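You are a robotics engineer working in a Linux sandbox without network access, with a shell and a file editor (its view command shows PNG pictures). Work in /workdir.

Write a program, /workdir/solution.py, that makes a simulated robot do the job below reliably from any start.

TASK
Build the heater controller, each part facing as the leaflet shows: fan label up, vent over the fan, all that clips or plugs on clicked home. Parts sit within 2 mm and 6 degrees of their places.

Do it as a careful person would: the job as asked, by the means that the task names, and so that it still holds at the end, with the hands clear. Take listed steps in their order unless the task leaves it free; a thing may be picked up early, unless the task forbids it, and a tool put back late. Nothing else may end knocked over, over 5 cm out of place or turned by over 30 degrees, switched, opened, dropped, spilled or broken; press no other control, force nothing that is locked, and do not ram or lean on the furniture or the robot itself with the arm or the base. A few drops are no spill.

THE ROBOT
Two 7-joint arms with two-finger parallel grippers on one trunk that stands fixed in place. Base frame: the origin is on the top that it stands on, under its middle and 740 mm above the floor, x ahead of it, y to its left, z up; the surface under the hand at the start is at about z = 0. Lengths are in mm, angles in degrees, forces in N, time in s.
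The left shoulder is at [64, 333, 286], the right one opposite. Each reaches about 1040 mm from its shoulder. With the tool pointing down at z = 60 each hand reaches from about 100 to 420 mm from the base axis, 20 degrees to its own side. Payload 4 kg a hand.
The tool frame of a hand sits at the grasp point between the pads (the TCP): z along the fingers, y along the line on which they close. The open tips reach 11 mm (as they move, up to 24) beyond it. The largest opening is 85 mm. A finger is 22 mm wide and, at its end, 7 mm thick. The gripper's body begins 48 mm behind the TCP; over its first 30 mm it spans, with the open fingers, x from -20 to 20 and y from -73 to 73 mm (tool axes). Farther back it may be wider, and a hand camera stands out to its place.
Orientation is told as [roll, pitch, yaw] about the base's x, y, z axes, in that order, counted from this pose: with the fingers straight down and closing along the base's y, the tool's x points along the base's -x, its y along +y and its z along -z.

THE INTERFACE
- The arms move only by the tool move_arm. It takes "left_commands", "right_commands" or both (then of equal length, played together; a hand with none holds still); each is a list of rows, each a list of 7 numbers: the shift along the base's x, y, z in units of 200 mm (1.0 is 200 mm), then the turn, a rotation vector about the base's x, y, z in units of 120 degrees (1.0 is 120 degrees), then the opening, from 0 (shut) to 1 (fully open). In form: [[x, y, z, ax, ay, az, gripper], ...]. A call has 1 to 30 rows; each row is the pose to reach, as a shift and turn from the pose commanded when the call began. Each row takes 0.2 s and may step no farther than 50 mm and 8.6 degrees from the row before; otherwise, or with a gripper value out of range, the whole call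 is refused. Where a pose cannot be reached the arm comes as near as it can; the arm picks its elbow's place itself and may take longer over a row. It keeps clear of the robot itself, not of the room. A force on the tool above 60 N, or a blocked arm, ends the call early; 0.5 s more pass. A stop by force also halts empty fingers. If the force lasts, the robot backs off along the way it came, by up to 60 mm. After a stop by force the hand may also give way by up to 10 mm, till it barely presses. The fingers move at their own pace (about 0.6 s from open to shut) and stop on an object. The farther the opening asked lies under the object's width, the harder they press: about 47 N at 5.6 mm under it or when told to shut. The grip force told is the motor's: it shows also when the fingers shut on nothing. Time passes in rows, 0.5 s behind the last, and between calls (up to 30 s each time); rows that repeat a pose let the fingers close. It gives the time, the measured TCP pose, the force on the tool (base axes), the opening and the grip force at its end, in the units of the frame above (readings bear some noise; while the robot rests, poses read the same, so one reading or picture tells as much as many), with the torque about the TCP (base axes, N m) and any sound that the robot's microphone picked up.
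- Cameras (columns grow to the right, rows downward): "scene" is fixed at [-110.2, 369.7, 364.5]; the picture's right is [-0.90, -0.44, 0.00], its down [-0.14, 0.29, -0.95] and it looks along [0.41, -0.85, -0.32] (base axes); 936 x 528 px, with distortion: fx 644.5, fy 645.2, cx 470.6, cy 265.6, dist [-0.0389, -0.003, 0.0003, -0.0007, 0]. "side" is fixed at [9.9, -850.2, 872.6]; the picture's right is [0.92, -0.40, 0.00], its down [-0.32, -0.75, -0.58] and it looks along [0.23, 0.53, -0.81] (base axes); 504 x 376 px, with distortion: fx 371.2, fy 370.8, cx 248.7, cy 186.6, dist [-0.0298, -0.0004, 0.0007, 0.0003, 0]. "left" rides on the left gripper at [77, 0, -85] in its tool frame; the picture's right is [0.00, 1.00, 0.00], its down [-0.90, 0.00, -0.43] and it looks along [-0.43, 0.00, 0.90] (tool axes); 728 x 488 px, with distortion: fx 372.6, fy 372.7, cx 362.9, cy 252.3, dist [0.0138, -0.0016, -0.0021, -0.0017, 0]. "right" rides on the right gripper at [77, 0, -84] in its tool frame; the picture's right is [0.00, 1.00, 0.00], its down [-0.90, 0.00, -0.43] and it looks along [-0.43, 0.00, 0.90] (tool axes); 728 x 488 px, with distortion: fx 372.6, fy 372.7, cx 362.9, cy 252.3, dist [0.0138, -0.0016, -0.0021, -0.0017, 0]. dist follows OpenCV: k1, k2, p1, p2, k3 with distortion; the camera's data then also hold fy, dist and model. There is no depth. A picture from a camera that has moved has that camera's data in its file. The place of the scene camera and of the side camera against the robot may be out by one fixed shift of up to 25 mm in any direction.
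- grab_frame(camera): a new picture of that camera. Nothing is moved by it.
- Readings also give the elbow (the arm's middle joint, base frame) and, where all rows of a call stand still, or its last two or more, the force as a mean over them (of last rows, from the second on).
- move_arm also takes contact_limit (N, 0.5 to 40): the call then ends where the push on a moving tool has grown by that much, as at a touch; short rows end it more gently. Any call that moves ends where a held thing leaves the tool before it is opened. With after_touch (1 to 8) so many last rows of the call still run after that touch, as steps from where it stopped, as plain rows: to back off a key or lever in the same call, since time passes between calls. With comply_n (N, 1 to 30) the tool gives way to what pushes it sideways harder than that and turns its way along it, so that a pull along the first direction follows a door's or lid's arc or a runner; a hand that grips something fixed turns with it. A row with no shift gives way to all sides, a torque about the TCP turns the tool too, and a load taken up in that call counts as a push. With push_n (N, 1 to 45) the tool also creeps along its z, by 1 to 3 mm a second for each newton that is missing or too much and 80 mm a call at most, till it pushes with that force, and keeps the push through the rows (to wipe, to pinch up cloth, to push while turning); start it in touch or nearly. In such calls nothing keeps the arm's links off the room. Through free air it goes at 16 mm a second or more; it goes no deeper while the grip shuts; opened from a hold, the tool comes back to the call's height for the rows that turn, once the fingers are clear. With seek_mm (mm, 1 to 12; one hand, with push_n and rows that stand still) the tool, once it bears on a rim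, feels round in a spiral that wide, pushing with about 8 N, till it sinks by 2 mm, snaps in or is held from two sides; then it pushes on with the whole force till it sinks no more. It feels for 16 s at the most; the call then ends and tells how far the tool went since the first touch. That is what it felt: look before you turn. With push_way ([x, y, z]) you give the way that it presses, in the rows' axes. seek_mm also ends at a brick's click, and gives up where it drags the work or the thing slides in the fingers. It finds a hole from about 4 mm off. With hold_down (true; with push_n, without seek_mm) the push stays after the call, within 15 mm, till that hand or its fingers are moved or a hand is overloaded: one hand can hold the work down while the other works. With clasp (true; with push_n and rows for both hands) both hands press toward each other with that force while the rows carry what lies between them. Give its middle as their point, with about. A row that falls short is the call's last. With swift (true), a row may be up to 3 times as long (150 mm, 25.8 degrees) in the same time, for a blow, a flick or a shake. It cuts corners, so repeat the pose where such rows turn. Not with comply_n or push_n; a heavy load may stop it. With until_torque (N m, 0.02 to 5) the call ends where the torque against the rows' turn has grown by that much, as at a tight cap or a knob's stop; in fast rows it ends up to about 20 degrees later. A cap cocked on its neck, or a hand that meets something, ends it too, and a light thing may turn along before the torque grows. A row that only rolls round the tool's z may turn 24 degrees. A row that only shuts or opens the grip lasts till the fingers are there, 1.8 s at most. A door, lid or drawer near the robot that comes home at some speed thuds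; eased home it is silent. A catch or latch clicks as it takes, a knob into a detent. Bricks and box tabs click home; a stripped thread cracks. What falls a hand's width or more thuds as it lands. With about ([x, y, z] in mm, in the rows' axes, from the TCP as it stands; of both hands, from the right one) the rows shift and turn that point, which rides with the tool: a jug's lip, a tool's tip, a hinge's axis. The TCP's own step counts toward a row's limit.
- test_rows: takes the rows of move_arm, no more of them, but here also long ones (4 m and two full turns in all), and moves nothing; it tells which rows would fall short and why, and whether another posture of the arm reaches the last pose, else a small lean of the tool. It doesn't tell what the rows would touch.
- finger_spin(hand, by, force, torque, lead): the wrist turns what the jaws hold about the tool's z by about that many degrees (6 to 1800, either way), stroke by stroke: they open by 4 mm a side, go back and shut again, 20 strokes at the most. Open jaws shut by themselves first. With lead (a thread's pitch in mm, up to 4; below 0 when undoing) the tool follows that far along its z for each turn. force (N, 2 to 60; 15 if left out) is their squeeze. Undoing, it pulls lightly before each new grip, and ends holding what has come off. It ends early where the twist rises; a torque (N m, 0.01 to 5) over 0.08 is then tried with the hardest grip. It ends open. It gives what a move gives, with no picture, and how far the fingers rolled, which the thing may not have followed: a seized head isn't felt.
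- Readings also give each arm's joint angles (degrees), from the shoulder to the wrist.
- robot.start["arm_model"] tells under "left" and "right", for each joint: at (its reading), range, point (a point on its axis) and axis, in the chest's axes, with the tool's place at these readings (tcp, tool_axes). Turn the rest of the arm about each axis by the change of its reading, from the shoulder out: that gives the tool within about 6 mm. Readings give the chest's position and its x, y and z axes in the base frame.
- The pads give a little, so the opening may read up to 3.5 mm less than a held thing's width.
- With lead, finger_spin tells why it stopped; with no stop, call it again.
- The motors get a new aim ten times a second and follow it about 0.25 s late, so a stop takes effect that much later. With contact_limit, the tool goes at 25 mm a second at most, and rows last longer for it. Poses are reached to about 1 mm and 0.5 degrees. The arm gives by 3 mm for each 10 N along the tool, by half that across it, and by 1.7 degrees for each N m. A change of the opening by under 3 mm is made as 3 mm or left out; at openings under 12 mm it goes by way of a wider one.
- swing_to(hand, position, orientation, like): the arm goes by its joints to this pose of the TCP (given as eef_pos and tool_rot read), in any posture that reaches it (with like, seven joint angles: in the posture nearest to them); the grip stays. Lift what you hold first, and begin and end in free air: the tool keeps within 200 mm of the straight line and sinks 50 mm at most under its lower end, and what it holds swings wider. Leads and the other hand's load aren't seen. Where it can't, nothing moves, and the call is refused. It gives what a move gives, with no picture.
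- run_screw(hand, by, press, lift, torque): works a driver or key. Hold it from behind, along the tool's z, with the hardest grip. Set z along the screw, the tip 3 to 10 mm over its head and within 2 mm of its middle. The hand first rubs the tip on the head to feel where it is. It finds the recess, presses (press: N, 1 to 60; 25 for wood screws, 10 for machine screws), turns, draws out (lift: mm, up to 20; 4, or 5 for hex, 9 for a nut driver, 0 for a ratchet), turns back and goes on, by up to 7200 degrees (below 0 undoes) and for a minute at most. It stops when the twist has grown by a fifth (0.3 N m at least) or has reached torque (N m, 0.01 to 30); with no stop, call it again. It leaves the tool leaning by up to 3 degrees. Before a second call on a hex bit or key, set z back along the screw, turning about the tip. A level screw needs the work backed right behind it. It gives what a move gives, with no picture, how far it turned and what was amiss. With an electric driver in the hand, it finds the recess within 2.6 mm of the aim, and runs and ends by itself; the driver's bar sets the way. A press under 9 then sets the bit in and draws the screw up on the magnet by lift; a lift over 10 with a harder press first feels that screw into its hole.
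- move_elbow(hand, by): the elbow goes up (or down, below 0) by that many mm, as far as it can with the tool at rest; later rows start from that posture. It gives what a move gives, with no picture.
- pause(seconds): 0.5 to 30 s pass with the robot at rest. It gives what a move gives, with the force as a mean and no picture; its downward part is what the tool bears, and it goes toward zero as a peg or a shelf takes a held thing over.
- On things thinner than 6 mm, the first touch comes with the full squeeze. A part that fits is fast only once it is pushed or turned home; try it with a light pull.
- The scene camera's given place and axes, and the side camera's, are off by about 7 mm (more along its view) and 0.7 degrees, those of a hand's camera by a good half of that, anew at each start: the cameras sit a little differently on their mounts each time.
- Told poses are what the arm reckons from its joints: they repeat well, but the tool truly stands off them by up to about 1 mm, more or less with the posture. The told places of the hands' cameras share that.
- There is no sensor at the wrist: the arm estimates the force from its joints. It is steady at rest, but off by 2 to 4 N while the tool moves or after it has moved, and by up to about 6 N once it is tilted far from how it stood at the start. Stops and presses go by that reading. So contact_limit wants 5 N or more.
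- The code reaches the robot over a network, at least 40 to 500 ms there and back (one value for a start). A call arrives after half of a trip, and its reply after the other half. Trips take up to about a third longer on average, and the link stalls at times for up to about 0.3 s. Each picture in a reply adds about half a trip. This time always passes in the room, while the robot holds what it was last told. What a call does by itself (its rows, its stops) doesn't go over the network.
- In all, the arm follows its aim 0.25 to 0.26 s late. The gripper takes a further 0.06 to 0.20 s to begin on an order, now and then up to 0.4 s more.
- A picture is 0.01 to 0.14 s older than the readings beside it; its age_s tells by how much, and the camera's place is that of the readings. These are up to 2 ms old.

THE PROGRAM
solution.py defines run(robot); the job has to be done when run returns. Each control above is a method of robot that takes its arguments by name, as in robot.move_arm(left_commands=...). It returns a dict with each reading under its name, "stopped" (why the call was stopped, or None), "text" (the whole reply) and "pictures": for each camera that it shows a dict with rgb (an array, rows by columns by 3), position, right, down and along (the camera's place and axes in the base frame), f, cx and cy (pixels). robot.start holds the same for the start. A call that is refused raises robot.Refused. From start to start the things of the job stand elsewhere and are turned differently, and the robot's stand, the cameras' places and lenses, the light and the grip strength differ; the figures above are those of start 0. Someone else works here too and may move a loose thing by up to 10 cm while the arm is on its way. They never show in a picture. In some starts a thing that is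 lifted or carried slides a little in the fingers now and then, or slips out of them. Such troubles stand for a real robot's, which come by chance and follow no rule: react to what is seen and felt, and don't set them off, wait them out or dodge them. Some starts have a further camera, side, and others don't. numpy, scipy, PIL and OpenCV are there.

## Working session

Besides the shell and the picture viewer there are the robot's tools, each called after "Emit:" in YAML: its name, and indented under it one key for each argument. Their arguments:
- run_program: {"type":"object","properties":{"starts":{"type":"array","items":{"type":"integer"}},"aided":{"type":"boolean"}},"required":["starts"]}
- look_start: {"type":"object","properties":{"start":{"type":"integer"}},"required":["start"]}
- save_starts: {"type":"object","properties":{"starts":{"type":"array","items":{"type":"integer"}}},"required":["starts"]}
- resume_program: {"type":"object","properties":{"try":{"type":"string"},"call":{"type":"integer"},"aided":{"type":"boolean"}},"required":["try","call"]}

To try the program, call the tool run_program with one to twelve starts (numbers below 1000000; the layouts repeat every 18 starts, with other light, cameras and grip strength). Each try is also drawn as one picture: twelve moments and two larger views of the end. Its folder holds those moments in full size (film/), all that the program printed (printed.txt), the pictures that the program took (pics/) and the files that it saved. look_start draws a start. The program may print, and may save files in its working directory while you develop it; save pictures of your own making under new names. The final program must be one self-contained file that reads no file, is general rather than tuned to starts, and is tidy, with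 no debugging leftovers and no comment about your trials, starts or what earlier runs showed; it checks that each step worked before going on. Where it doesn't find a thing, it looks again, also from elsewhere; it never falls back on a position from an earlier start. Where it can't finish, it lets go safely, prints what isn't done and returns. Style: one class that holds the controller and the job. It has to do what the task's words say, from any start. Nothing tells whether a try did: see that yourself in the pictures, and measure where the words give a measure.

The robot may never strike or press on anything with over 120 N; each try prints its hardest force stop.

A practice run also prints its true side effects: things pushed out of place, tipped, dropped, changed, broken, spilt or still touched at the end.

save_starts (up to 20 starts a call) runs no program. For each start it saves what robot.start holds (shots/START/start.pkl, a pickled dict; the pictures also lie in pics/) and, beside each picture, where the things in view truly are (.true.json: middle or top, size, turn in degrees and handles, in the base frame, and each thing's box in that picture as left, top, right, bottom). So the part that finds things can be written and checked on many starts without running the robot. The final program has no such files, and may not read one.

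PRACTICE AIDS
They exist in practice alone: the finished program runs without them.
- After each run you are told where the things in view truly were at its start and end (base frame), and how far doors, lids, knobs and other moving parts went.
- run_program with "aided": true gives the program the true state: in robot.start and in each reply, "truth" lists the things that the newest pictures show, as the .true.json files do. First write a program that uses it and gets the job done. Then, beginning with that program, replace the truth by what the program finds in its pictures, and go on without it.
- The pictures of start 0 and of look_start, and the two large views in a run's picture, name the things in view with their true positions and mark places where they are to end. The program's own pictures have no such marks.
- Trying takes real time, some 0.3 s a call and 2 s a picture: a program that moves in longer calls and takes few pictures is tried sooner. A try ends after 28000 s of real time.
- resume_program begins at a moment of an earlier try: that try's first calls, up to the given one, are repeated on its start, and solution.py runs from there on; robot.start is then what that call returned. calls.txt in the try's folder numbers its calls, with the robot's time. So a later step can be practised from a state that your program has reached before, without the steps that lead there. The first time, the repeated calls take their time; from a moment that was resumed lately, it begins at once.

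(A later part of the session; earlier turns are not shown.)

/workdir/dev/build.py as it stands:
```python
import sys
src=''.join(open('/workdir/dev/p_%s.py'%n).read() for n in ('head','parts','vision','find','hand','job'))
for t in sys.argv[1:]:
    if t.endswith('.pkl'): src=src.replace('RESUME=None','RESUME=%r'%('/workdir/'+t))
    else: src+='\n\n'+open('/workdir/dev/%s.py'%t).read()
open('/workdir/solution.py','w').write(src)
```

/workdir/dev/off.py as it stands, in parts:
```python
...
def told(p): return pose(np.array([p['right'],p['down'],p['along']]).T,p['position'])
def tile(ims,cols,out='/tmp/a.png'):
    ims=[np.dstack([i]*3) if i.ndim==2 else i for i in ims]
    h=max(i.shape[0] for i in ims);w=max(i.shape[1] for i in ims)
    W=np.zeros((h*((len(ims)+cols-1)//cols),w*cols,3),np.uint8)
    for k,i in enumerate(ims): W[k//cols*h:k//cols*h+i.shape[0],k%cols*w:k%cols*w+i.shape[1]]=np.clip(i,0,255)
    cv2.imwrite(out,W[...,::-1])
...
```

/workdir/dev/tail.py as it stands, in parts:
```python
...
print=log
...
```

```bash
cd /workdir && python3 dev/build.py tail && python3 -c "import ast;ast.parse(open('solution.py').read())"
```

```text
(no output)
```

Emit:
run_program:
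  starts: [0,1,8,3]

```text
start 0: the program ran to its end; ended at 917 s after 659 calls; force stops 0; side effects: ctl plug is still touched; picture: runs/010_start0/film.png
truly, at the start (base frame, mm): controller base middle [325.0, -390.0, 13.0], turned -90.0 degrees; controller board middle [357.0, -176.0, 17.0], turned -94.0 degrees; cooling fan middle [287.0, -604.0, 10.0], turned 165.0 degrees; power module middle [398.0, -587.0, 11.0], turned 98.0 degrees; humidity sensor middle [200.0, -419.0, 12.0], turned 145.0 degrees; board spacer middle [180.0, -357.0, 5.0], turned -125.0 degrees; board spacer middle [241.0, -295.0, 5.0], turned 35.0 degrees; board spacer middle [442.0, -153.0, 5.0], turned 76.0 degrees; board spacer middle [237.0, -369.0, 5.0], turned -38.0 degrees; board clip middle [105.0, -433.0, 6.0], turned 68.0 degrees; board clip middle [174.0, -30.0, 6.0], turned 100.0 degrees; board clip middle [231.0, -215.0, 6.0], turned -161.0 degrees; board clip middle [448.0, -340.0, 6.0], turned -82.0 degrees; relay middle [190.0, -317.0, 8.0], turned 30.0 degrees; relay middle [410.0, -396.0, 8.0], turned -135.0 degrees; radio module middle [425.0, -93.0, 9.0], turned 17.0 degrees
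truly, at the end (base frame, mm): controller base middle [325.0, -389.0, 13.0], turned -91.0 degrees; controller board middle [325.0, -360.0, 19.0], turned -91.0 degrees; cooling fan middle [287.0, -604.0, 10.0], turned 165.0 degrees; power module middle [398.0, -587.0, 11.0], turned 98.0 degrees; humidity sensor middle [200.0, -419.0, 12.0], turned 145.0 degrees; board spacer middle [304.0, -405.0, 10.0], turned -111.0 degrees; board spacer middle [305.0, -315.0, 10.0], turned -48.0 degrees; board spacer middle [347.0, -316.0, 10.0], turned 63.0 degrees; board spacer middle [346.0, -406.0, 10.0], turned -26.0 degrees; board clip middle [303.0, -405.0, 23.0], turned 127.0 degrees; board clip middle [345.0, -406.0, 23.0], turned 9.0 degrees; board clip middle [305.0, -315.0, 23.0], turned -150.0 degrees; board clip middle [347.0, -316.0, 23.0], turned -73.0 degrees; relay middle [326.0, -351.0, 28.0], turned -91.0 degrees; relay middle [326.0, -331.0, 28.0], turned -90.0 degrees; radio module middle [325.0, -372.0, 25.0], turned -91.0 degrees

start 1: the program ran to its end; ended at 3147 s after 2160 calls; force stops 0; side effects: ctl sensor is still touched; picture: runs/010_start1/film.png
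truly, at the start (base frame, mm): controller base middle [268.0, -426.0, 13.0], turned -148.0 degrees; controller board middle [353.0, -237.0, 17.0], turned -88.0 degrees; cooling fan middle [132.0, -600.0, 10.0], turned 119.0 degrees; power module middle [119.0, -703.0, 11.0], turned 101.0 degrees; humidity sensor middle [149.0, -789.0, 12.0], turned -120.0 degrees; board spacer middle [378.0, -116.0, 5.0], turned 52.0 degrees; board spacer middle [167.0, -96.0, 5.0], turned -11.0 degrees; board spacer middle [409.0, -72.0, 5.0], turned 123.0 degrees; board spacer middle [259.0, -170.0, 5.0], turned 92.0 degrees; board clip middle [242.0, -220.0, 6.0], turned -142.0 degrees; board clip middle [422.0, -145.0, 6.0], turned -74.0 degrees; board clip middle [347.0, -68.0, 6.0], turned -115.0 degrees; board clip middle [479.0, -123.0, 6.0], turned -149.0 degrees; relay middle [192.0, -244.0, 8.0], turned 119.0 degrees; relay middle [617.0, -139.0, 8.0], turned 83.0 degrees; radio module middle [246.0, -262.0, 9.0], turned -99.0 degrees
truly, at the end (base frame, mm): controller base middle [270.0, -427.0, 13.0], turned -149.0 degrees; controller board middle [294.0, -412.0, 19.0], turned -149.0 degrees; cooling fan middle [233.0, -480.0, 15.0], turned 121.0 degrees; power module middle [119.0, -703.0, 11.0], turned 101.0 degrees; humidity sensor middle [-79.0, 148.0, 257.0], turned -130.0 degrees; board spacer middle [343.0, -407.0, 10.0], turned -2.0 degrees; board spacer middle [267.0, -454.0, 10.0], turned -89.0 degrees; board spacer middle [322.0, -371.0, 10.0], turned 77.0 degrees; board spacer middle [245.0, -417.0, 10.0], turned 54.0 degrees; board clip middle [245.0, -417.0, 23.0], turned 160.0 degrees; board clip middle [322.0, -371.0, 23.0], turned -116.0 degrees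; board clip middle [344.0, -407.0, 23.0], turned -173.0 degrees; board clip middle [267.0, -453.0, 23.0], turned 138.0 degrees; relay middle [319.0, -397.0, 28.0], turned -149.0 degrees; relay middle [302.0, -407.0, 28.0], turned -148.0 degrees; radio module middle [284.0, -418.0, 25.0], turned -149.0 degrees

start 8: the program ran to its end; ended at 1134 s after 864 calls; force stops 0; side effects: none; picture: runs/010_start8/film.png
truly, at the start (base frame, mm): controller base middle [328.0, 135.0, 13.0], turned -134.0 degrees; controller board middle [477.0, 230.0, 17.0], turned -135.0 degrees; cooling fan middle [107.0, 86.0, 10.0], turned 98.0 degrees; power module middle [167.0, 142.0, 11.0], turned -151.0 degrees; humidity sensor middle [154.0, 208.0, 12.0], turned 147.0 degrees; board spacer middle [562.0, 334.0, 5.0], turned 11.0 degrees; board spacer middle [561.0, 404.0, 5.0], turned 75.0 degrees; board spacer middle [365.0, 390.0, 5.0], turned 68.0 degrees; board spacer middle [193.0, 301.0, 5.0], turned 88.0 degrees; board clip middle [499.0, 394.0, 6.0], turned 53.0 degrees; board clip middle [375.0, 355.0, 6.0], turned -146.0 degrees; board clip middle [492.0, 517.0, 6.0], turned 158.0 degrees; board clip middle [445.0, 342.0, 6.0], turned 158.0 degrees; relay middle [223.0, 392.0, 8.0], turned -132.0 degrees; relay middle [430.0, 276.0, 8.0], turned 143.0 degrees; radio module middle [197.0, 240.0, 9.0], turned -84.0 degrees
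truly, at the end (base frame, mm): controller base middle [331.0, 136.0, 13.0], turned -135.0 degrees; controller board middle [351.0, 156.0, 19.0], turned -135.0 degrees; cooling fan middle [307.0, 76.0, 15.0], turned 45.0 degrees; power module middle [167.0, 142.0, 11.0], turned -151.0 degrees; humidity sensor middle [-223.0, 127.0, 7.0], turned -124.0 degrees; board spacer middle [304.0, 139.0, 10.0], turned -19.0 degrees; board spacer middle [368.0, 203.0, 10.0], turned 38.0 degrees; board spacer middle [334.0, 110.0, 10.0], turned 22.0 degrees; board spacer middle [397.0, 173.0, 10.0], turned 51.0 degrees; board clip middle [304.0, 139.0, 23.0], turned 8.0 degrees; board clip middle [397.0, 173.0, 23.0], turned -177.0 degrees; board clip middle [368.0, 203.0, 23.0], turned 112.0 degrees; board clip middle [334.0, 109.0, 23.0], turned 113.0 degrees; relay middle [372.0, 176.0, 28.0], turned -135.0 degrees; relay middle [357.0, 162.0, 28.0], turned -136.0 degrees; radio module middle [342.0, 147.0, 25.0], turned -135.0 degrees

start 3: the program ran to its end; ended at 195 s after 118 calls; force stops 0; side effects: ctl spacer is still touched; picture: runs/010_start3/film.png
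truly, at the start (base frame, mm): controller base middle [179.0, 121.0, 13.0], turned 61.0 degrees; controller board middle [433.0, 204.0, 17.0], turned -94.0 degrees; cooling fan middle [357.0, 65.0, 10.0], turned -6.0 degrees; power module middle [116.0, -32.0, 11.0], turned 95.0 degrees; humidity sensor middle [175.0, -85.0, 12.0], turned 167.0 degrees; board spacer middle [248.0, 258.0, 5.0], turned 135.0 degrees; board spacer middle [213.0, 482.0, 5.0], turned 81.0 degrees; board spacer middle [469.0, 344.0, 5.0], turned -28.0 degrees; board spacer middle [313.0, 200.0, 5.0], turned -43.0 degrees; board clip middle [461.0, 400.0, 6.0], turned -39.0 degrees; board clip middle [218.0, -22.0, 6.0], turned -73.0 degrees; board clip middle [493.0, 89.0, 6.0], turned 113.0 degrees; board clip middle [404.0, 372.0, 6.0], turned -87.0 degrees; relay middle [218.0, 360.0, 8.0], turned -115.0 degrees; relay middle [440.0, -42.0, 8.0], turned 70.0 degrees; radio module middle [280.0, 305.0, 9.0], turned -164.0 degrees
truly, at the end (base frame, mm): controller base middle [179.0, 123.0, 13.0], turned 61.0 degrees; controller board middle [433.0, 204.0, 17.0], turned -94.0 degrees; cooling fan middle [357.0, 65.0, 10.0], turned -6.0 degrees; power module middle [116.0, -32.0, 11.0], turned 95.0 degrees; humidity sensor middle [175.0, -85.0, 12.0], turned 167.0 degrees; board spacer middle [161.0, 49.0, 10.0], turned 135.0 degrees; board spacer middle [263.0, 127.0, 124.0], turned -23.0 degrees; board spacer middle [469.0, 344.0, 5.0], turned -28.0 degrees; board spacer middle [125.0, 69.0, 10.0], turned -27.0 degrees; board clip middle [461.0, 400.0, 6.0], turned -39.0 degrees; board clip middle [218.0, -22.0, 6.0], turned -73.0 degrees; board clip middle [493.0, 89.0,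 6.0], turned 113.0 degrees; board clip middle [404.0, 372.0, 6.0], turned -87.0 degrees; relay middle [218.0, 360.0, 8.0], turned -115.0 degrees; relay middle [440.0, -42.0, 8.0], turned 70.0 degrees; radio module middle [280.0, 305.0, 9.0], turned -164.0 degrees
```

```bash
cd /workdir && cut -c1-260 runs/010_start0/log.txt | tail -120
```

```text
  v29 refit clip s=0.80 d [-0.69 -0.03  0.  ] 0.0 z 0.05
  v30 held clip q=0.54 [ 0.11 -0.01  0.  ] q=0.75 [-3.45  0.24  3.72] [-2.88 -1.1 ] gap 12.8
  v30 refit assembly s=0.57 d [-0.82 -0.84  0.15] -0.42 z 0.74
  push [ 0.01 -0.31] 7.2:-0 5.2:1 3.2:-0 -0.1:2 -0.2:5 -0.2:8 -0.2:10 -0.3:14(-2,5) -0.3:17(-2,6) -0.4:19(-2,4) -0.4:22(-3,6) -0.4:24(-2,5) -1.3:25(-2,5)<snap> | left [ 0.11  1.59 -0.99] [0. 0. 0.]
  v31 refit assembly s=0.59 d [ 0.07  1.03 -0.18] -0.17 z 0.57
  v31 seated clip q=0.76 a=0.92 [ 0.28 -0.29  0.  ] -0.0
== clip #291 t=427.6 real=424
 PLAN #295 clip right dir=315 tilt=0 cost=1.0 direct spin 0 [174. -30.  29.] -> [ 345. -407.   46.]
  v32 refit clip s=0.83 d [0.29 1.21 0.  ] 0.0 z 0.05
  v33 held clip q=0.66 [-0.97 -0.01 -0.  ] q=0.85 [-3.1   0.1   3.06] [-1.86  0.51] gap 12.8
  v33 refit assembly s=0.64 d [ 0.25  0.65 -0.02] 0.28 z 0.54
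  push [0.14 0.14] 6.9:-1 4.8:-1 2.8:-1 0.0:4 -0.1:10 -0.1:15 -0.2:21 -0.9:22<snap> | left [ 0.44  0.04 -0.79] [ 0.  2. -1.]
  v34 refit assembly s=0.67 d [ 0.21 -0.22 -0.11] 0.05 z 0.43
  v34 seated clip q=0.83 a=0.95 [ 0.4 -0.3  0. ] 0.0
== clip #324 t=481.3 real=470
 PLAN #325 clip right dir=225 tilt=-32 cost=6.1 direct spin -210 [ 111. -439.   28.] -> [ 311. -404.   45.]
  v35 refit clip s=0.79 d [ 0.35 -0.48  0.  ] 0.0 z 0.05
  v36 held clip q=0.65 [-1.26 -0.    0.  ] q=0.79 [-1.3  -0.36  0.74] [ 2.68 -1.19] gap 12.8
  v36 refit assembly s=0.51 d [-0.06 -0.15 -0.23] -0.06 z 0.2
  push [0.19 0.5 ] 6.7:0 4.6:1 2.1:1 0.6:6 0.5:12 -0.2:15<snap> | left [ 0.19  0.5  -0.15] [0. 1. 1.]
  v37 refit assembly s=0.50 d [-0.53 -0.19 -0.39] -0.2 z -0.19
  v37 seated clip q=0.73 a=0.84 [0.95 0.59 0.  ] 0.0
== relay #354 t=520.3 real=514
 PLAN #355 relay right dir=90 tilt=0 cost=10.5 stage roll 0 [ 411. -395.   32.] -> [286. -80.  32.]
  v38 refit relay s=0.74 d [0.06 0.47 0.  ] 0.63 z 8.0
  v39 held relay q=0.66 [ 0.37 -0.05  0.  ] q=0.85 [-1.44 -0.04  1.5 ] [-2.14  0.16] gap 18.9
 PLAN #370 relay right dir=90 tilt=-39 cost=7.1 stage roll 90 [298. -71.  27.] -> [301. -58.  28.]
  v40 refit relay s=0.80 d [0.45 0.23 0.  ] -0.07 z 8.0
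  v41 held relay q=0.48 [ 0.13  0.22 -0.  ] q=0.87 [-4.55  0.21  5.02] [-2.23 -0.08] gap 18.9
 PLAN #388 relay right dir=90 tilt=0 cost=0.5 direct spin 0 [321. -58.  37.] -> [ 325. -333.   54.]
  v42 refit relay s=0.65 d [0.22 0.4  0.  ] -0.58 z 0.0
  v43 held relay q=0.47 [-0.37 -0.13  0.  ] q=0.84 [-1.56  0.15  3.01] [ 3.25 -0.07] gap 19.2
  v43 refit assembly s=0.63 d [0.05 0.73 0.8 ] 0.12 z 0.61
  v43 refit board s=0.59 d [ 0.02 -0.11  0.  ] -0.06 z 15.61
  push [0.   0.25] 7.9:1 6.4:3 5.5:7 4.7:10 4.2:17 4.0:21 3.1:26 1.7:28 | left [-0.1   0.05  0.88] [-2.  0. -0.]
  v44 refit assembly s=0.70 d [ 0.01  0.75 -0.02] -0.05 z 0.6
  v44 seated relay q=0.93 a=0.93 [-0.17 -0.74  0.  ] 0.4
  push 0.7:7 0.6:11 0.5:17 0.4:22 -0.0:28 -1.0:30<snap> | left [ 0.55  0.71 -0.83] [-1.  0.  4.]
== relay #427 t=618.7 real=629
   test_rows: right hand would fall short: row 8, 9, 10, 11, 12, 13 (row 8: joint 6, 7 at its end (1 is at the shoulder); short by 40.0 mm and 7.0 degrees; another posture of the arm reaches the last pose)
   test_rows: right hand would fall short: row 6, 7, 8, 9, 10 (row 6: joint 6, 7 at its end (1 is at the shoulder); short by 21.0 mm and 3.0 degrees; another posture of the arm reaches the last pose)
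   test_rows: right hand would fall short: row 5, 6, 7, 8 (row 5: joint 6, 7 at its end (1 is at the shoulder); short by 26.0 mm and 3.0 degrees; another posture of the arm reaches the last pose)
   test_rows: right hand would fall short: row 4, 5, 6 (row 4: joint 6, 7 at its end (1 is at the shoulder); short by 31.0 mm and 2.0 degrees; another posture of the arm reaches the last pose)
   test_rows: right hand would fall short: row 4, 5, 6 (row 4: joint 6, 7 at its end (1 is at the shoulder); short by 29.0 mm and 2.0 degrees; another posture of the arm reaches the last pose)
   test_rows: right hand would fall short: row 4, 5, 6, 7 (row 4: joint 6, 7 at its end (1 is at the shoulder); short by 9.0 mm and 1.0 degrees; another posture of the arm reaches the last pose)
   test_rows: right hand would fall short: row 5, 6, 7, 8 (row 5: joint 6, 7 at its end (1 is at the shoulder); short by 27.0 mm and 4.0 degrees; another posture of the arm reaches the last pose)
   test_rows: right hand would fall short: row 5, 6, 7, 8, 9 (row 5: joint 6, 7 at its end (1 is at the shoulder); short by 7.0 mm and 1.0 degrees; another posture of the arm reaches the last pose)
   test_rows: left hand would fall short: row 19, 20, 21, 22, 23 (row 19: the arm would meet the other arm; short by 20.0 mm and 1.0 degrees; another posture of the arm reaches the last pose)
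   test_rows: left hand would fall short: row 21, 22, 23, 24 (row 21: the arm would meet the other arm; short by 31.0 mm and 4.0 degrees; another posture of the arm reaches the last pose)
 PLAN #438 relay right dir=270 tilt=-32 cost=12.6 stage roll 0 [ 200. -311.   29.] -> [284. -72.  29.]
  v45 refit relay s=0.70 d [1.   0.83 0.  ] -0.53 z 8.0
  v46 held relay q=0.44 [-0.05 -0.34  0.  ] q=0.61 [-2.4  -0.05  2.67] [0.45 0.44] gap 18.9
 PLAN #459 relay left dir=90 tilt=-39 cost=8.5 stage roll 90 [270. -97.  27.] -> [293. -69.  28.]
  v47 refit relay s=0.66 d [-1.16 -2.22  0.  ] 0.87 z 8.0
  v48 held relay q=0.61 [ 0.27 -0.49  0.  ] q=0.91 [-6.1   0.44  7.01] [-1.64 -0.31] gap 18.9
 PLAN #481 relay right dir=270 tilt=0 cost=1.8 direct spin 0 [278. -82.  37.] -> [ 325. -351.   55.]
  v49 refit relay s=0.74 d [-0.69  0.49  0.  ] -0.62 z 0.0
  v50 held relay q=0.73 [-0.21 -0.25 -0.  ] q=0.73 [-1.61  0.    3.47] [ 2.91 -0.03] gap 19.2
  v50 refit assembly s=0.66 d [ 0.57 -0.49 -0.21] -0.03 z 0.39
  v50 refit board s=0.63 d [0.13 0.23 0.  ] -0.16 z 15.39
  push [0.1  0.01] 7.3:0 6.2:3 4.9:7 4.4:12 3.7:16 2.8:19 2.6:27 | left [0.1  0.11 2.71] [-1.  1.  2.]
  v51 refit assembly s=0.74 d [ 0.24 -0.78 -0.06] -0.01 z 0.33
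  v51 seated relay q=0.87 a=0.94 [0.   1.98 0.  ] 0.3
  push 2.7:14 2.7:20 2.5:26 0.7:26 -0.7:32<snap> | left [ 0.85 -0.25 -0.46] [-1.  0.  4.]
== radio #518 t=744.4 real=792
 PLAN #519 radio right dir=270 tilt=0 cost=0.7 direct spin 0 [427. -98.  35.] -> [ 321. -373.   52.]
  v52 refit radio s=0.59 d [0.56 0.65 0.  ] -3.87 z 0.0
  v53 held radio q=0.76 [-0.54  0.01 -0.  ] q=0.81 [-2.26 -0.33  1.66] [-1.5   0.02] gap 18.0
  v53 refit assembly s=0.71 d [ 0.32  0.21 -0.1 ] -0.06 z 0.22
  v53 refit board s=0.54 d [-0.06  0.15  0.  ] 0.59 z 15.22
  push [ 0.23 -0.22] 7.0:-0 5.2:-0 2.8:0 0.4:5 0.3:10 0.2:16 0.1:23(-4,-0) -1.0:31(-5,-3)<snap> | left [-0.37  0.28 -0.81] [-1. -1. -0.]
  v54 refit assembly s=0.68 d [-0.13  0.17  0.16] 0.0 z 0.39
  v54 seated radio q=0.83 a=0.83 [-0.08 -0.12  0.  ] -0.0
== plug #546 t=781.1 real=849
   test_rows: right hand would fall short: row 25, 26, 27, 28, 29, 30 (row 25: joint 6, 7 at its end (1 is at the shoulder); short by 6.0 mm and 5.0 degrees; another posture of the arm reaches the last pose)
 PLAN #550 plug left dir=270 tilt=45 cost=8.6 stage roll -90 [ 137. -241.   26.] -> [ 275. -102.   27.]
  v55 refit plug s=0.66 d [ 0.19 -0.17  0.  ] 0.5 z 6.0
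  v56 held plug q=0.24 [ 0.67  0.03 -0.  ] q=0.22 [0.3  0.15 1.49] [ 9.93 -3.75] gap 21.9
  TROUBLE the left arm fell short
  v57 held plug q=0.20 [ 1.13 -0.02 -0.  ] q=0.20 [ 2.13 -1.11 -2.66] [  7.37 -18.96] gap 21.9
  TROUBLE the left arm fell short
  v58 held plug q=0.18 [0.11 0.02 0.  ] q=0.31 [-0.98  0.25  0.53] [ 3.87 -7.21] gap 21.9
  TROUBLE the left arm fell short
  v59 held plug q=0.17 [-0.93  0.05 -0.  ] q=0.26 [ 2.54 -0.53 -4.54] [ -3.2  -10.51] gap 21.9
  TROUBLE the left arm fell short
  v60 held plug q=0.20 [ 0.62  0.04 -0.  ] q=0.19 [ 5.54 -0.61 -7.3 ] [  4.27 -12.38] gap 21.9
  TROUBLE the left arm fell short
  v61 held plug q=0.18 [-2.92  0.12 -0.  ] q=0.20 [-1.54 -0.   -0.5 ] [6.73 1.08] gap 21.9
  TROUBLE the left arm fell short
  v62 held plug q=0.19 [-3.51 -0.33  0.  ] q=0.22 [ 0.1  -0.01 -1.58] [ -2.89 -10.04] gap 21.9
  TROUBLE the left arm fell short
  v63 held plug q=0.27 [-2.45  0.   -0.  ] q=0.10 [-3.62 -0.32  0.89] [2.89 2.18] gap 21.9
  TROUBLE the left arm fell short
  v64 held plug q=0.21 [-1.84  0.01  0.  ] q=0.23 [-1.67  0.2   0.16] [ 0.26 -6.06] gap 21.9
  TROUBLE the left arm fell short
  v65 held plug q=0.18 [-0.04  0.04  0.  ] q=0.31 [ 1.21 -0.24 -2.44] [ 3.33 -8.96] gap 21.9
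  TROUBLE the left arm fell short
  v66 held plug q=0.21 [-3.02 -0.33 -0.  ] q=0.01 [-2.17  0.34 -1.34] [2.15 4.33] gap 21.9
  TROUBLE the left arm fell short
  v67 held plug q=0.19 [-2.9   0.04 -0.  ] q=0.30 [ 14.82  -2.93 -18.65] [-0.66  0.29] gap 21.9
  TROUBLE the left arm fell short
  v68 held plug q=0.18 [0.23 0.02 0.  ] q=0.30 [ 13.86  -2.69 -16.14] [ 2.81 -7.94] gap 21.9
  TROUBLE the left arm fell short
  v69 held plug q=0.17 [-3.45  0.58  0.  ] q=0.35 [ 15.12  -3.03 -19.38] [-2.23  0.45] gap 21.9
  TROUBLE the left arm fell short
Traceback (most recent call last):
  File "solution.py", line 1582, in run
    try: b.build()
         ~~~~~~~^^
  File "solution.py", line 1483, in build
    self.fit(name, seat)
    ~~~~~~~~^^^^^^^^^^^^
  File "solution.py", line 1550, in fit
    super().fit(name,seat)
    ~~~~~~~~~~~^^^^^^^^^^^
  File "solution.py", line 1477, in fit
    raise RuntimeError(f'the {name}: {trouble or "it keeps getting away"}')
RuntimeError: the plug: the left arm fell short

END t 916.6 real 975 calls 659
```

```bash
cd /workdir && for s in 0 1 8 3; do echo "#### $s"; grep -E "^==|TROUBLE|push|STOP|NOTICED|END|Error" runs/010_start$s/log.txt | cut -c1-230 | awk '!(prev==$0){print} {prev=$0}' | head -75 | tail -n +1 > /tmp/l$s.txt; done; cat /tmp/l8.txt; echo; cat runs/010_start3/log.txt | cut -c1-250 | tail -50
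```

```text
#### 0
#### 1
#### 8
#### 3
== spacer #26 t=33.2 real=83
  push [-0.11  0.4 ] 18.8:1 16.3:1 13.8:1 6.4:2 -0.3:2 -0.3:7 -0.3:10 | left [0.19 0.4  0.09] [-1.  0.  1.]
== spacer #60 t=106.5 real=132
  push [ 0.07 -0.32] 19.2:0 17.4:1 14.8:1 6.2:1 -0.4:0 -1.2:4 -1.2:11 | left [ 0.47 -0.42 -1.21] [-2.  0.  0.]
== spacer #93 t=149.9 real=166
  push [0.33 0.07] 19.0:0 18.0:2 17.6:7 11.9:0 4.4:-0 -0.8:-0 -1.0:5 -1.0:10 | left [ 0.73 -0.53 -0.96] [-1.  0. -0.]
== spacer #122 t=182.2 real=195
  push [0.7  0.02] 18.3:-0 17.1:3 13.9:0 5.7:-0 -0.8:-0 -1.3:3 -1.3:10 | left [ 0.7   0.32 -1.15] [-0.  2.  0.]
== board #153 t=218.7 real=229
  push [ 0.1  -0.12] 9.1:0 7.0:0 4.9:-0 -0.5:2 -0.6:9 | left [ 0.2  -0.32 -0.55] [-1.  0.  1.]
== clip #176 t=243.9 real=260
  push [0.11 0.04] 6.5:-1 4.6:-0 2.5:-0 0.6:3 0.5:10 0.5:14 0.4:18 0.3:24(-4,2) -0.8:26(-3,2)<snap> | left [ 0.41 -0.06 -0.72] [ 1. -1.  0.]
== clip #204 t=274.6 real=296
  push [-0.28 -0.19] 7.0:-0 4.8:0 2.6:0 0.2:4 0.1:8 -0.8:13<snap> | left [ 0.12 -0.29 -0.73] [-0. -0.  1.]
== clip #232 t=307.8 real=332
  push [-0.03  0.44] 6.3:-0 4.8:0 2.3:-0 0.6:2 0.5:9 0.5:15 0.4:19 0.3:24 -0.6:27(-4,2)<snap> | left [ 0.27 -0.16 -0.53] [-1. -0.  2.]
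== clip #262 t=341.1 real=374
  push [-0.72  0.68] 6.1:0 4.3:0 2.5:1 0.3:6 0.2:11 0.1:17 0.1:21 -0.7:24<snap> | left [-0.02  0.38 -0.69] [-1.  1.  1.]
== relay #291 t=375.6 real=418
  push [ 0.16 -0.17] 7.5:0 6.2:2 5.4:6 4.6:10 4.2:14 3.6:17 2.5:23(-4,2) 2.0:25 -0.9:23<snap> | left [-0.04  0.03 -0.82] [-1.  0.  1.]
== relay #342 t=438.3 real=496
  push [-0.19 -0.07] 7.6:1 6.1:2 4.7:7 4.2:10 3.4:12 2.6:16 2.1:20 -1.1:18<snap> | left [ 0.11 -0.27 -0.79] [0. 0. 2.]
== radio #390 t=494.8 real=580
  push [ 0.16 -0.07] 7.3:1 5.2:0 3.1:1 1.1:3 1.0:7 1.0:10 0.9:13 0.8:18(-2,-4) 0.8:22(-2,-5) 0.7:24(-3,-5) -0.3:25(-3,-3)<snap> | left [0.56 1.13 0.07] [ 0.  1. -0.]
== plug #424 t=537.1 real=650
  push [0.28 0.01] 7.3:0 6.4:3 5.3:5 4.8:8 4.6:11 3.6:13 3.1:15(-2,-4) 2.4:18(-1,-4) -0.8:16<snap> | left [ 0.38  0.11 -0.74] [-0. -1.  0.]
== fan #468 t=589.9 real=725
  push [ 0.08 -0.14] 6.9:1 4.8:0 2.7:0 0.1:2 -0.0:9 -0.0:10 0.2:16 0.2:22(-4,-4) 0.1:24(-2,-4) 0.1:29(-4,-6) | left [0.78 1.36 0.16] [ 0. -1.  2.]
  push -0.9:0 -1.0:4 -1.0:9 -1.0:13 -1.0:18(-2,-3) -1.1:22(-3,-4) -1.1:26(-2,-6) -1.1:30(-3,-5) -1.1:33(-4,-4) -1.1:39(-3,-6) -1.2:42(-4,-6) -1.2:46(-4,-6) -1.2:49(-4,-6) | left [ 0.07 -0.08 -0.85] [1. 1. 0.]
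== sensor #520 t=646.5 real=932
  push [-0.4  -0.26] 7.5:0 7.4:4 7.1:8 6.9:12 6.8:16(-1,-5) | left [-1.   -0.46  6.84] [ 0. -0.  1.]
  push [0.63 0.02] 8.6:4 8.6:8 8.7:13 8.7:16 | left [1.13 1.42 8.84] [-0.  0.  1.]
  TROUBLE the base was not where it had been
   #638 t=794.3 {} [157.1, 70.5, 279.6] F [-0.8, -0.9, 0.8] gap 0.0 STOP: stopped in row 6 (right hand): the held thing left the tool; the commanded pose is now the measured one thud 
  TROUBLE the right arm was stopped: stopped in row 6 (right hand): the held thing left the tool; the commanded pose is now the measured one
  v76 NOTICED sensor 0.59 [142.  62.  24.] up [-0.  0. -1.]
  TROUBLE the base is not to be seen
  TROUBLE the base was not where it had been
   #858 t=1124.7 {} [-101.9, 205.7, 236.7] F [0.9, -0.6, 0.6] gap 24.0 STOP: None  SHORT
  TROUBLE the right arm fell short
   #859 t=1129.7 {} [-238.5, 109.6, 159.8] F [0.9, 0.3, 0.4] gap 0.0 STOP: stopped in row 5 (right hand): the held thing left the tool; the commanded pose is now the measured one thud 
  TROUBLE the right arm was stopped: stopped in row 5 (right hand): the held thing left the tool; the commanded pose is now the measured one
  v117 NOTICED sensor 0.76 [-216.  136.    6.] up [1. 0. 0.]
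  TROUBLE no way to take it there
    raise RuntimeError(f'the {name}: {trouble or "it keeps getting away"}')
RuntimeError: the sensor: no way to take it there
END t 1133.9 real 1584 calls 864

  v13 refit assembly s=0.83 d [-0.02 -0.1  -0.07] -0.08 z 0.53
  push [0.73 0.07] 19.1:-0 16.9:-0 14.8:-1 6.8:-1 -1.2:-2 -1.5:2 -1.5:8 -1.6:12 | left [-0.77  0.57 -1.48] [ 1. -1. -1.]
  v14 refit assembly s=0.82 d [-0.23  0.82 -0.18] -0.26 z 0.36
  v14 seated spacer q=0.82 a=0.82 [-0.17  0.3   0.  ] 0.0
== spacer #90 t=147.5 real=159
 PLAN #94 spacer left dir=285 tilt=-12 cost=3.5 direct spin -180 [218. 484.  28.] -> [168. 143.  33.]
  v15 refit spacer s=0.73 d [ 0.09 -0.76  0.  ] 0.0 z 0.05
   #103 t=177.4 {} [223.4, 186.8, 84.2] F [-0.8, -0.7, -1.8] gap 12.0 STOP: None  SHORT
  TROUBLE the left arm fell short
   #105 t=180.5 {} [238.7, 159.0, 120.4] F [-1.4, 0.0, -1.6] gap 12.0 STOP: None  SHORT
  TROUBLE the left arm fell short
   #107 t=182.9 {} [250.1, 135.5, 151.1] F [0.5, 1.6, -0.4] gap 12.0 STOP: None  SHORT
  TROUBLE the left arm fell short
   #108 t=184.2 {} [252.4, 132.9, 149.9] F [-2.3, 0.1, -1.0] gap 12.0 STOP: None  SHORT
  TROUBLE the left arm fell short
   #109 t=185.3 {} [253.0, 132.3, 149.6] F [-0.6, -0.2, 0.7] gap 12.0 STOP: None  SHORT
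  TROUBLE the left arm fell short
   #110 t=186.3 {} [254.4, 130.8, 149.7] F [0.9, 1.2, -0.4] gap 12.0 STOP: None  SHORT
  TROUBLE the left arm fell short
   #111 t=187.3 {} [255.7, 129.2, 148.8] F [-0.1, -0.1, -1.0] gap 12.0 STOP: None  SHORT
  TROUBLE the left arm fell short
   #112 t=188.4 {} [256.1, 128.8, 148.9] F [0.4, -0.1, 0.0] gap 12.0 STOP: None  SHORT
  TROUBLE the left arm fell short
   #113 t=189.4 {} [257.8, 127.0, 148.2] F [-0.5, -0.1, -1.5] gap 12.0 STOP: None  SHORT
  TROUBLE the left arm fell short
   #114 t=190.5 {} [258.8, 126.0, 148.1] F [-1.8, -0.9, 0.1] gap 12.0 STOP: None  SHORT
  TROUBLE the left arm fell short
   #115 t=191.5 {} [260.0, 124.6, 147.4] F [-0.4, -1.0, -2.1] gap 12.0 STOP: None  SHORT
  TROUBLE the left arm fell short
   #116 t=192.6 {} [261.1, 124.1, 147.5] F [-0.6, -2.3, -1.2] gap 12.0 STOP: None  SHORT
  TROUBLE the left arm fell short
   #117 t=193.6 {} [262.7, 122.5, 146.8] F [0.3, 0.6, -1.8] gap 12.0 STOP: None  SHORT
  TROUBLE the left arm fell short
   #118 t=194.6 {} [262.8, 122.6, 146.8] F [0.2, 0.6, -1.8] gap 12.0 STOP: None  SHORT
  TROUBLE the left arm fell short
Traceback (most recent call last):
  File "solution.py", line 1582, in run
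    try: b.build()
         ~~~~~~~^^
  File "solution.py", line 1483, in build
    self.fit(name, seat)
    ~~~~~~~~^^^^^^^^^^^^
  File "solution.py", line 1550, in fit
    super().fit(name,seat)
    ~~~~~~~~~~~^^^^^^^^^^^
  File "solution.py", line 1477, in fit
    raise RuntimeError(f'the {name}: {trouble or "it keeps getting away"}')
RuntimeError: the spacer: the left arm fell short

END t 194.6 real 198 calls 118
```

```bash
cd /workdir && cat /tmp/l1.txt | cut -c1-200; grep -n -A40 "== sensor" runs/010_start1/log.txt | cut -c1-220 | head -60; grep -B8 -A25 "== fan" runs/010_start8/log.txt | cut -c1-220
```

```text
== spacer #26 t=34.6 real=78
  push [ 0.34 -0.41] 19.3:-0 17.4:0 15.3:1 6.9:0 -0.6:3 -0.6:7 -0.6:15 | left [-0.56 -0.31 -0.6 ] [-0. -1.  1.]
== spacer #60 t=104.4 real=123
  push [0.41 0.33] 18.9:1 17.2:2 14.6:2 6.7:2 -0.8:2 -0.9:8 -0.9:16 | left [ 0.41  0.33 -0.78] [2. 0. 2.]
== spacer #91 t=141.7 real=153
  push [ 0.29 -0.09] 18.9:0 16.7:2 14.5:2 6.4:2 -0.3:2 -0.3:9 | left [-0.01 -0.19 -0.35] [ 1. -2.  4.]
== spacer #116 t=171.4 real=180
  push [-0.16  0.51] 19.0:2 17.1:2 15.1:3 6.9:0 -0.5:6 -0.6:12 | left [ 0.14  0.41 -0.45] [ 0. -0.  3.]
== board #144 t=203.1 real=206
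  push [ 0.64 -0.04] 8.9:-1 6.8:1 4.5:-0 -0.3:1 -0.5:9 | left [-0.06  0.26 -0.66] [ 2.  1. -0.]
== clip #173 t=237.2 real=238
  push [0.2  0.39] 7.0:1 4.3:1 2.1:-0 0.1:4 0.0:9 -0.1:14 -1.3:17<snap> | left [ 0.5   0.19 -1.2 ] [-0.  0.  4.]
== clip #203 t=273.5 real=274
  push [-0.16 -0.42] 7.0:1 5.0:2 2.7:2 0.6:7 0.5:14 0.4:19 0.2:26 -0.6:29<snap> | left [ 0.54 -0.32 -0.55] [1. 1. 2.]
== clip #235 t=311.4 real=317
  push [-0.32 -0.62] 7.0:1 5.1:2 3.3:1 1.1:8 1.0:14 -0.0:19<snap> | left [-0.22 -0.32  0.08] [ 1. -0.  2.]
== clip #262 t=346.0 real=352
  push [ 0.51 -0.35] 6.8:1 4.6:1 2.5:1 0.6:6 0.4:13 -0.5:19<snap> | left [ 0.51 -0.25 -0.49] [ 1. -0.  3.]
== relay #289 t=379.4 real=389
  push [-0.09 -0.06] 7.1:-2 6.2:3 5.2:7 4.7:10 4.5:16 3.2:18 3.1:24 1.7:27 | left [ 1.21 -0.06  0.8 ] [-0. -1. -3.]
  push 0.7:4 0.6:10 0.4:16 0.4:22 0.3:28 -0.3:35(-4,0) -1.1:39(-5,0) -1.1:45(-4,3) -1.2:50(-6,1) | left [ 0.7   1.39 -0.55] [-1. -0.  4.]
== relay #356 t=462.4 real=510
   #388 t=512.2 {} [400.6, -122.7, 40.6] F [1.9, -0.9, 1.7] gap 18.7 STOP: None  SHORT
   #390 t=514.2 {} [399.5, -122.1, 32.6] F [1.3, 0.5, 1.5] gap 18.7 STOP: None  SHORT
  push [0.12 0.12] 7.3:-0 6.5:3 5.6:7 4.8:13 4.5:18 3.5:22 2.7:25 2.7:31 | left [ 0.52 -0.18  2.68] [0. 2. 1.]
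  push 2.8:11 2.7:17 2.6:22(-4,0) 2.6:27 2.3:32 -0.6:32<snap> | left [ 2.1  -0.61 -0.41] [-1. -1.  1.]
== radio #434 t=562.4 real=665
  push [ 0.1  -0.15] 7.6:-3 5.6:-3 3.3:-2 0.2:4 0.1:9 0.0:16 -0.2:22 -0.8:27<snap> | left [ 0.1  -0.25 -0.67] [-2. -1.  1.]
== plug #465 t=596.1 real=716
  push [ 0.8  -0.33] 7.2:0 6.2:2 5.0:5 3.9:9 3.0:13 -0.0:12<snap> | left [ 0.6  -0.43 -0.  ] [ 2. -2. -0.]
== fan #522 t=680.1 real=817
  push [-0.11 -0.18] 6.9:2 5.4:4 2.9:4 0.7:2 0.3:9 0.2:15 0.1:24 0.0:28 | left [ 0.39 -0.28  0.21] [-2.  0.  4.]
  push -0.1:5 -0.1:11 -0.2:17 -0.3:24 -0.3:30 -0.4:40 -0.5:46 -0.5:52 | left [ 0.59 -0.23 -0.08] [ 1. -1.  6.]
== sensor #567 t=730.3 real=922
  TROUBLE the base was not where it had been
  TROUBLE the base is not to be seen
    raise RuntimeError(f'the {name}: {trouble or "it keeps getting away"}')
RuntimeError: the sensor: the base is not to be seen
END t 3146.7 real 3793 calls 2160
138:== sensor #567 t=730.3 real=922
139- PLAN #568 sensor right dir=180 tilt=-18 cost=3.4 direct spin -180 [ 156. -795.   35.] -> [ 193. -447.   40.]
140-  v59 refit sensor s=0.66 d [-0.41  0.72  0.  ] 6.04 z 0.0
141-  v60 held sensor q=0.39 [0.31 0.3  0.  ] q=0.37 [-2.77  2.12  3.28] [-2.07 -0.19] gap 12.8
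142-  v60 refit assembly s=0.37 d [ 0.56  0.25 -0.9 ] 0.51 z -0.91
143-  v61 refit assembly s=0.63 d [-0.18  0.75 -2.19] 0.2 z -2.2
144-  TROUBLE the base was not where it had been
145-  v62 held sensor q=0.48 [ 0.25  0.03 -0.  ] q=0.82 [-2.65 -0.09  3.12] [-1.8 -0.8] gap 12.8
146- PLAN #590 sensor right dir=180 tilt=-18 cost=3.2 direct spin -180 [ 178. -647.   35.] -> [ 193. -447.   40.]
147-  v63 refit sensor s=0.72 d [ 0.29 -0.3   0.  ] 2.22 z 0.0
148-  v64 held sensor q=0.54 [-0.27 -0.32 -0.  ] q=0.73 [-3.5  -0.05  3.43] [-1.75 -0.7 ] gap 12.8
149-  v64 refit assembly s=0.35 d [ 0.15 -3.32 -0.23] 0.51 z -0.25
150-  v65 refit assembly s=0.59 d [ 0.53 -0.95  2.15] -0.39 z 2.14
151-  TROUBLE the base was not where it had been
152-  v66 held sensor q=0.52 [-0.31  0.12  0.  ] q=0.82 [-3.26 -0.07  3.15] [-1.51 -0.43] gap 12.8
153- PLAN #615 sensor right dir=180 tilt=-18 cost=3.5 direct spin -180 [ 177. -647.   35.] -> [ 189. -447.   40.]
154-  v67 refit sensor s=0.74 d [-0.21  0.04  0.  ] 2.18 z 0.0
155-  v68 held sensor q=0.47 [-0.07 -0.13  0.  ] q=0.62 [-3.15 -0.34  3.33] [-2.1  -0.51] gap 12.8
156-  v68 refit assembly s=0.35 d [-0.42  2.24  0.12] -0.44 z 0.11
157-  v69 refit assembly s=0.45 d [3.44 1.27 3.08] 1.97 z 3.07
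158-  TROUBLE the base was not where it had been
159-  v70 held sensor q=0.48 [-1.08 -0.02  0.  ] q=0.80 [-3.08 -0.14  3.15] [-2.37 -0.19] gap 12.8
160- PLAN #640 sensor right dir=180 tilt=-18 cost=3.7 direct spin -180 [ 179. -647.   35.] -> [ 181. -450.   40.]
161-  v71 refit sensor s=0.73 d [ 0.2  -0.12  0.  ] 1.8 z 0.0
162-  v72 held sensor q=0.46 [-0.31 -0.16  0.  ] q=0.74 [-2.49  0.04  2.39] [-0.71 -0.51] gap 12.8
163-  v72 refit assembly s=0.27 d [-4.33 -1.23  1.18] 2.41 z 1.17
164-  v73 refit assembly s=0.32 d [-2.14  9.1  -0.01] -6.57 z -0.02
165-  v74 refit assembly s=0.29 d [1.95 2.82 1.23] 0.13 z 1.22
166-  v75 refit assembly s=0.35 d [-8.33 -4.16 -1.99] -0.11 z -2.0
167-  v76 refit assembly s=0.48 d [-5.77  0.71 -0.15] -1.58 z -0.16
168-  TROUBLE the base was not where it had been
169-  v77 held sensor q=0.67 [-0.35  0.11 -0.  ] q=0.94 [-2.34  0.14  2.21] [-0.37 -0.45] gap 13.1
170- PLAN #675 sensor right dir=0 tilt=-25 cost=4.7 direct spin 0 [ 181. -640.   35.] -> [ 130. -451.   40.]
171-  v78 refit sensor s=0.69 d [ 0.84 -0.16  0.  ] 0.13 z 0.0
172-  v79 held sensor q=0.68 [-1.14 -0.26  0.  ] q=0.88 [-2.01  0.06  0.46] [-3.88 -2.61] gap 13.1
173-  v79 refit assembly s=0.00 d [0. 0. 0.] 0.0 z -0.16
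174-  v80 refit assembly s=0.16 d [ 3.55  2.35 -0.62] -0.54 z -0.78
175-  v81 refit assembly s=0.20 d [-2.91 -4.49  0.74] 6.56 z 0.58
176-  v82 refit assembly s=0.24 d [ 4.15 -1.33  1.25] 1.41 z 1.09
177-  v83 refit assembly s=0.10 d [1.34 5.16 1.9 ] -2.76 z 1.74
178-  v84 refit assembly s=0.00 d [0. 0. 0.] 0.0 z -0.16
 PLAN #440 plug right dir=270 tilt=0 cost=2.1 direct spin -180 [ 42. 157.  37.] -> [327. 131.  54.]
  v51 refit plug s=0.68 d [-0.51 -0.32  0.  ] -0.09 z 0.0
  v52 held plug q=0.38 [-0.46  0.13 -0.  ] q=0.56 [-4.44  0.    8.94] [ 7.09 -0.05] gap 21.9
  v52 refit assembly s=0.59 d [-0.   -0.24  0.09] 0.05 z 0.04
  v52 refit board s=0.58 d [0.11 0.05 0.  ] -0.32 z 15.04
  push [0.28 0.01] 7.3:0 6.4:3 5.3:5 4.8:8 4.6:11 3.6:13 3.1:15(-2,-4) 2.4:18(-1,-4) -0.8:16<snap> | left [ 0.38  0.11 -0.74] [-0. -1.  0.]
  v53 refit assembly s=0.72 d [-0.01 -0.22 -0.13] -0.06 z -0.09
  v53 seated plug q=0.80 a=0.93 [0.58 0.82 0.  ] 0.0
== fan #468 t=589.9 real=725
 PLAN #469 fan right dir=0 tilt=0 cost=0.1 direct spin 90 [108.  85.  32.] -> [308.  74.  37.]
  v54 refit fan s=0.57 d [-0.45  0.84  0.  ] 0.15 z 0.0
  v55 held fan q=0.59 [-0.84  0.01  0.  ] q=0.61 [-2.15  0.27  1.31] [-1.06  0.77] gap 40.0
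  v55 refit assembly s=0.50 d [-0.08  0.38  0.13] 0.11 z 0.04
  push [ 0.08 -0.14] 6.9:1 4.8:0 2.7:0 0.1:2 -0.0:9 -0.0:10 0.2:16 0.2:22(-4,-4) 0.1:24(-2,-4) 0.1:29(-4,-6) | left [0.78 1.36 0.16] [ 0. -1.  2.]
  v56 refit assembly s=0.55 d [ 0.52  0.01 -0.22] -0.22 z -0.18
  v56 seated fan q=0.69 a=0.87 [-0.28  0.06  0.  ] -0.1
  push -0.9:0 -1.0:4 -1.0:9 -1.0:13 -1.0:18(-2,-3) -1.1:22(-3,-4) -1.1:26(-2,-6) -1.1:30(-3,-5) -1.1:33(-4,-4) -1.1:39(-3,-6) -1.2:42(-4,-6) -1.2:46(-4,-6) -1.2:49(-4,-6) | left [ 0.07 -0.08 -0.85] [1. 1. 0.]
== sensor #520 t=646.5 real=932
 PLAN #521 sensor right dir=180 tilt=0 cost=0.3 direct spin 0 [154. 207.  35.] -> [257. 104.  40.]
  v57 refit sensor s=0.59 d [-0.27  0.77  0.  ] 0.15 z 0.0
  v58 held sensor q=0.78 [-0.48  0.01  0.  ] q=0.95 [-2.15 -0.02  2.73] [-0.06  0.73] gap 13.3
  v58 refit assembly s=0.48 d [-0.08  0.53 -1.75] -0.2 z -1.93
  push [-0.4  -0.26] 7.5:0 7.4:4 7.1:8 6.9:12 6.8:16(-1,-5) | left [-1.   -0.46  6.84] [ 0. -0.  1.]
  v59 held sensor q=0.77 [-0.42  0.09 -0.  ] q=0.99 [-2.03 -0.01  2.55] [-0.01  0.59] gap 12.8
  v59 refit assembly s=0.45 d [ 1.65 -0.12 -1.13] 0.94 z -3.06
  push [0.63 0.02] 8.6:4 8.6:8 8.7:13 8.7:16 | left [1.13 1.42 8.84] [-0.  0.  1.]
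  v60 held sensor q=0.72 [-0.32  0.14  0.  ] q=0.99 [-2.06 -0.08  2.6 ] [-0.02  0.48] gap 12.8
  v60 refit assembly s=0.39 d [ 3.69  3.47 -2.14] 0.24 z -4.07
  v61 refit assembly s=0.52 d [0.08 1.47 3.71] 0.33 z 1.78
  TROUBLE the base was not where it had been
  v62 held sensor q=0.67 [-0.49  0.08  0.  ] q=0.91 [-2.65  0.12  3.74] [0.31 0.26] gap 12.8
 PLAN #573 sensor right dir=90 tilt=0 cost=0.1 direct spin 0 [ 79. 158.  35.] -> [261. 118.  42.]
  v63 refit sensor s=0.66 d [0.84 0.24 0.  ] -0.06 z 0.0
  v64 held sensor q=0.57 [-0.88 -0.07 -0.  ] q=0.78 [-3.69 -0.12  4.8 ] [ 1.51 -0.33] gap 24.0
```

```bash
cd /workdir && cat > /tmp/t.py <<'E'
import sys,glob,cv2,numpy as np
fs=[f for a in sys.argv[2:] for f in sorted(glob.glob(a))]
ims=[cv2.imread(f) for f in fs]
for f,i in zip(fs,ims): cv2.putText(i,f.split('/')[-1][:22],(3,12),0,.42,(255,255,255),1,cv2.LINE_AA)
cols=int(sys.argv[1]); h=max(i.shape[0] for i in ims);w=max(i.shape[1] for i in ims)
W=np.zeros((h*((len(ims)+cols-1)//cols),w*cols,3),np.uint8)
for k,i in enumerate(ims): W[k//cols*h:k//cols*h+i.shape[0],k%cols*w:k%cols*w+i.shape[1]]=i
cv2.imwrite('/tmp/a.png',W); print(W.shape)
E
cp /tmp/t.py dev/t.py; python3 dev/t.py 3 runs/010_start8/o05[5689]_assembly.png runs/010_start8/o06[01]_assembly.png runs/010_start1/o06[014]_assembly.png; ls runs/010_start8 | head -5; ls runs/010_start8/pics | head -3; du -sh runs
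```

```text
(1068, 1260, 3)
calls.txt
film
film.png
ground.pkl
log.txt
000_left.json
000_left.png
000_right.json
1.3G	runs
```

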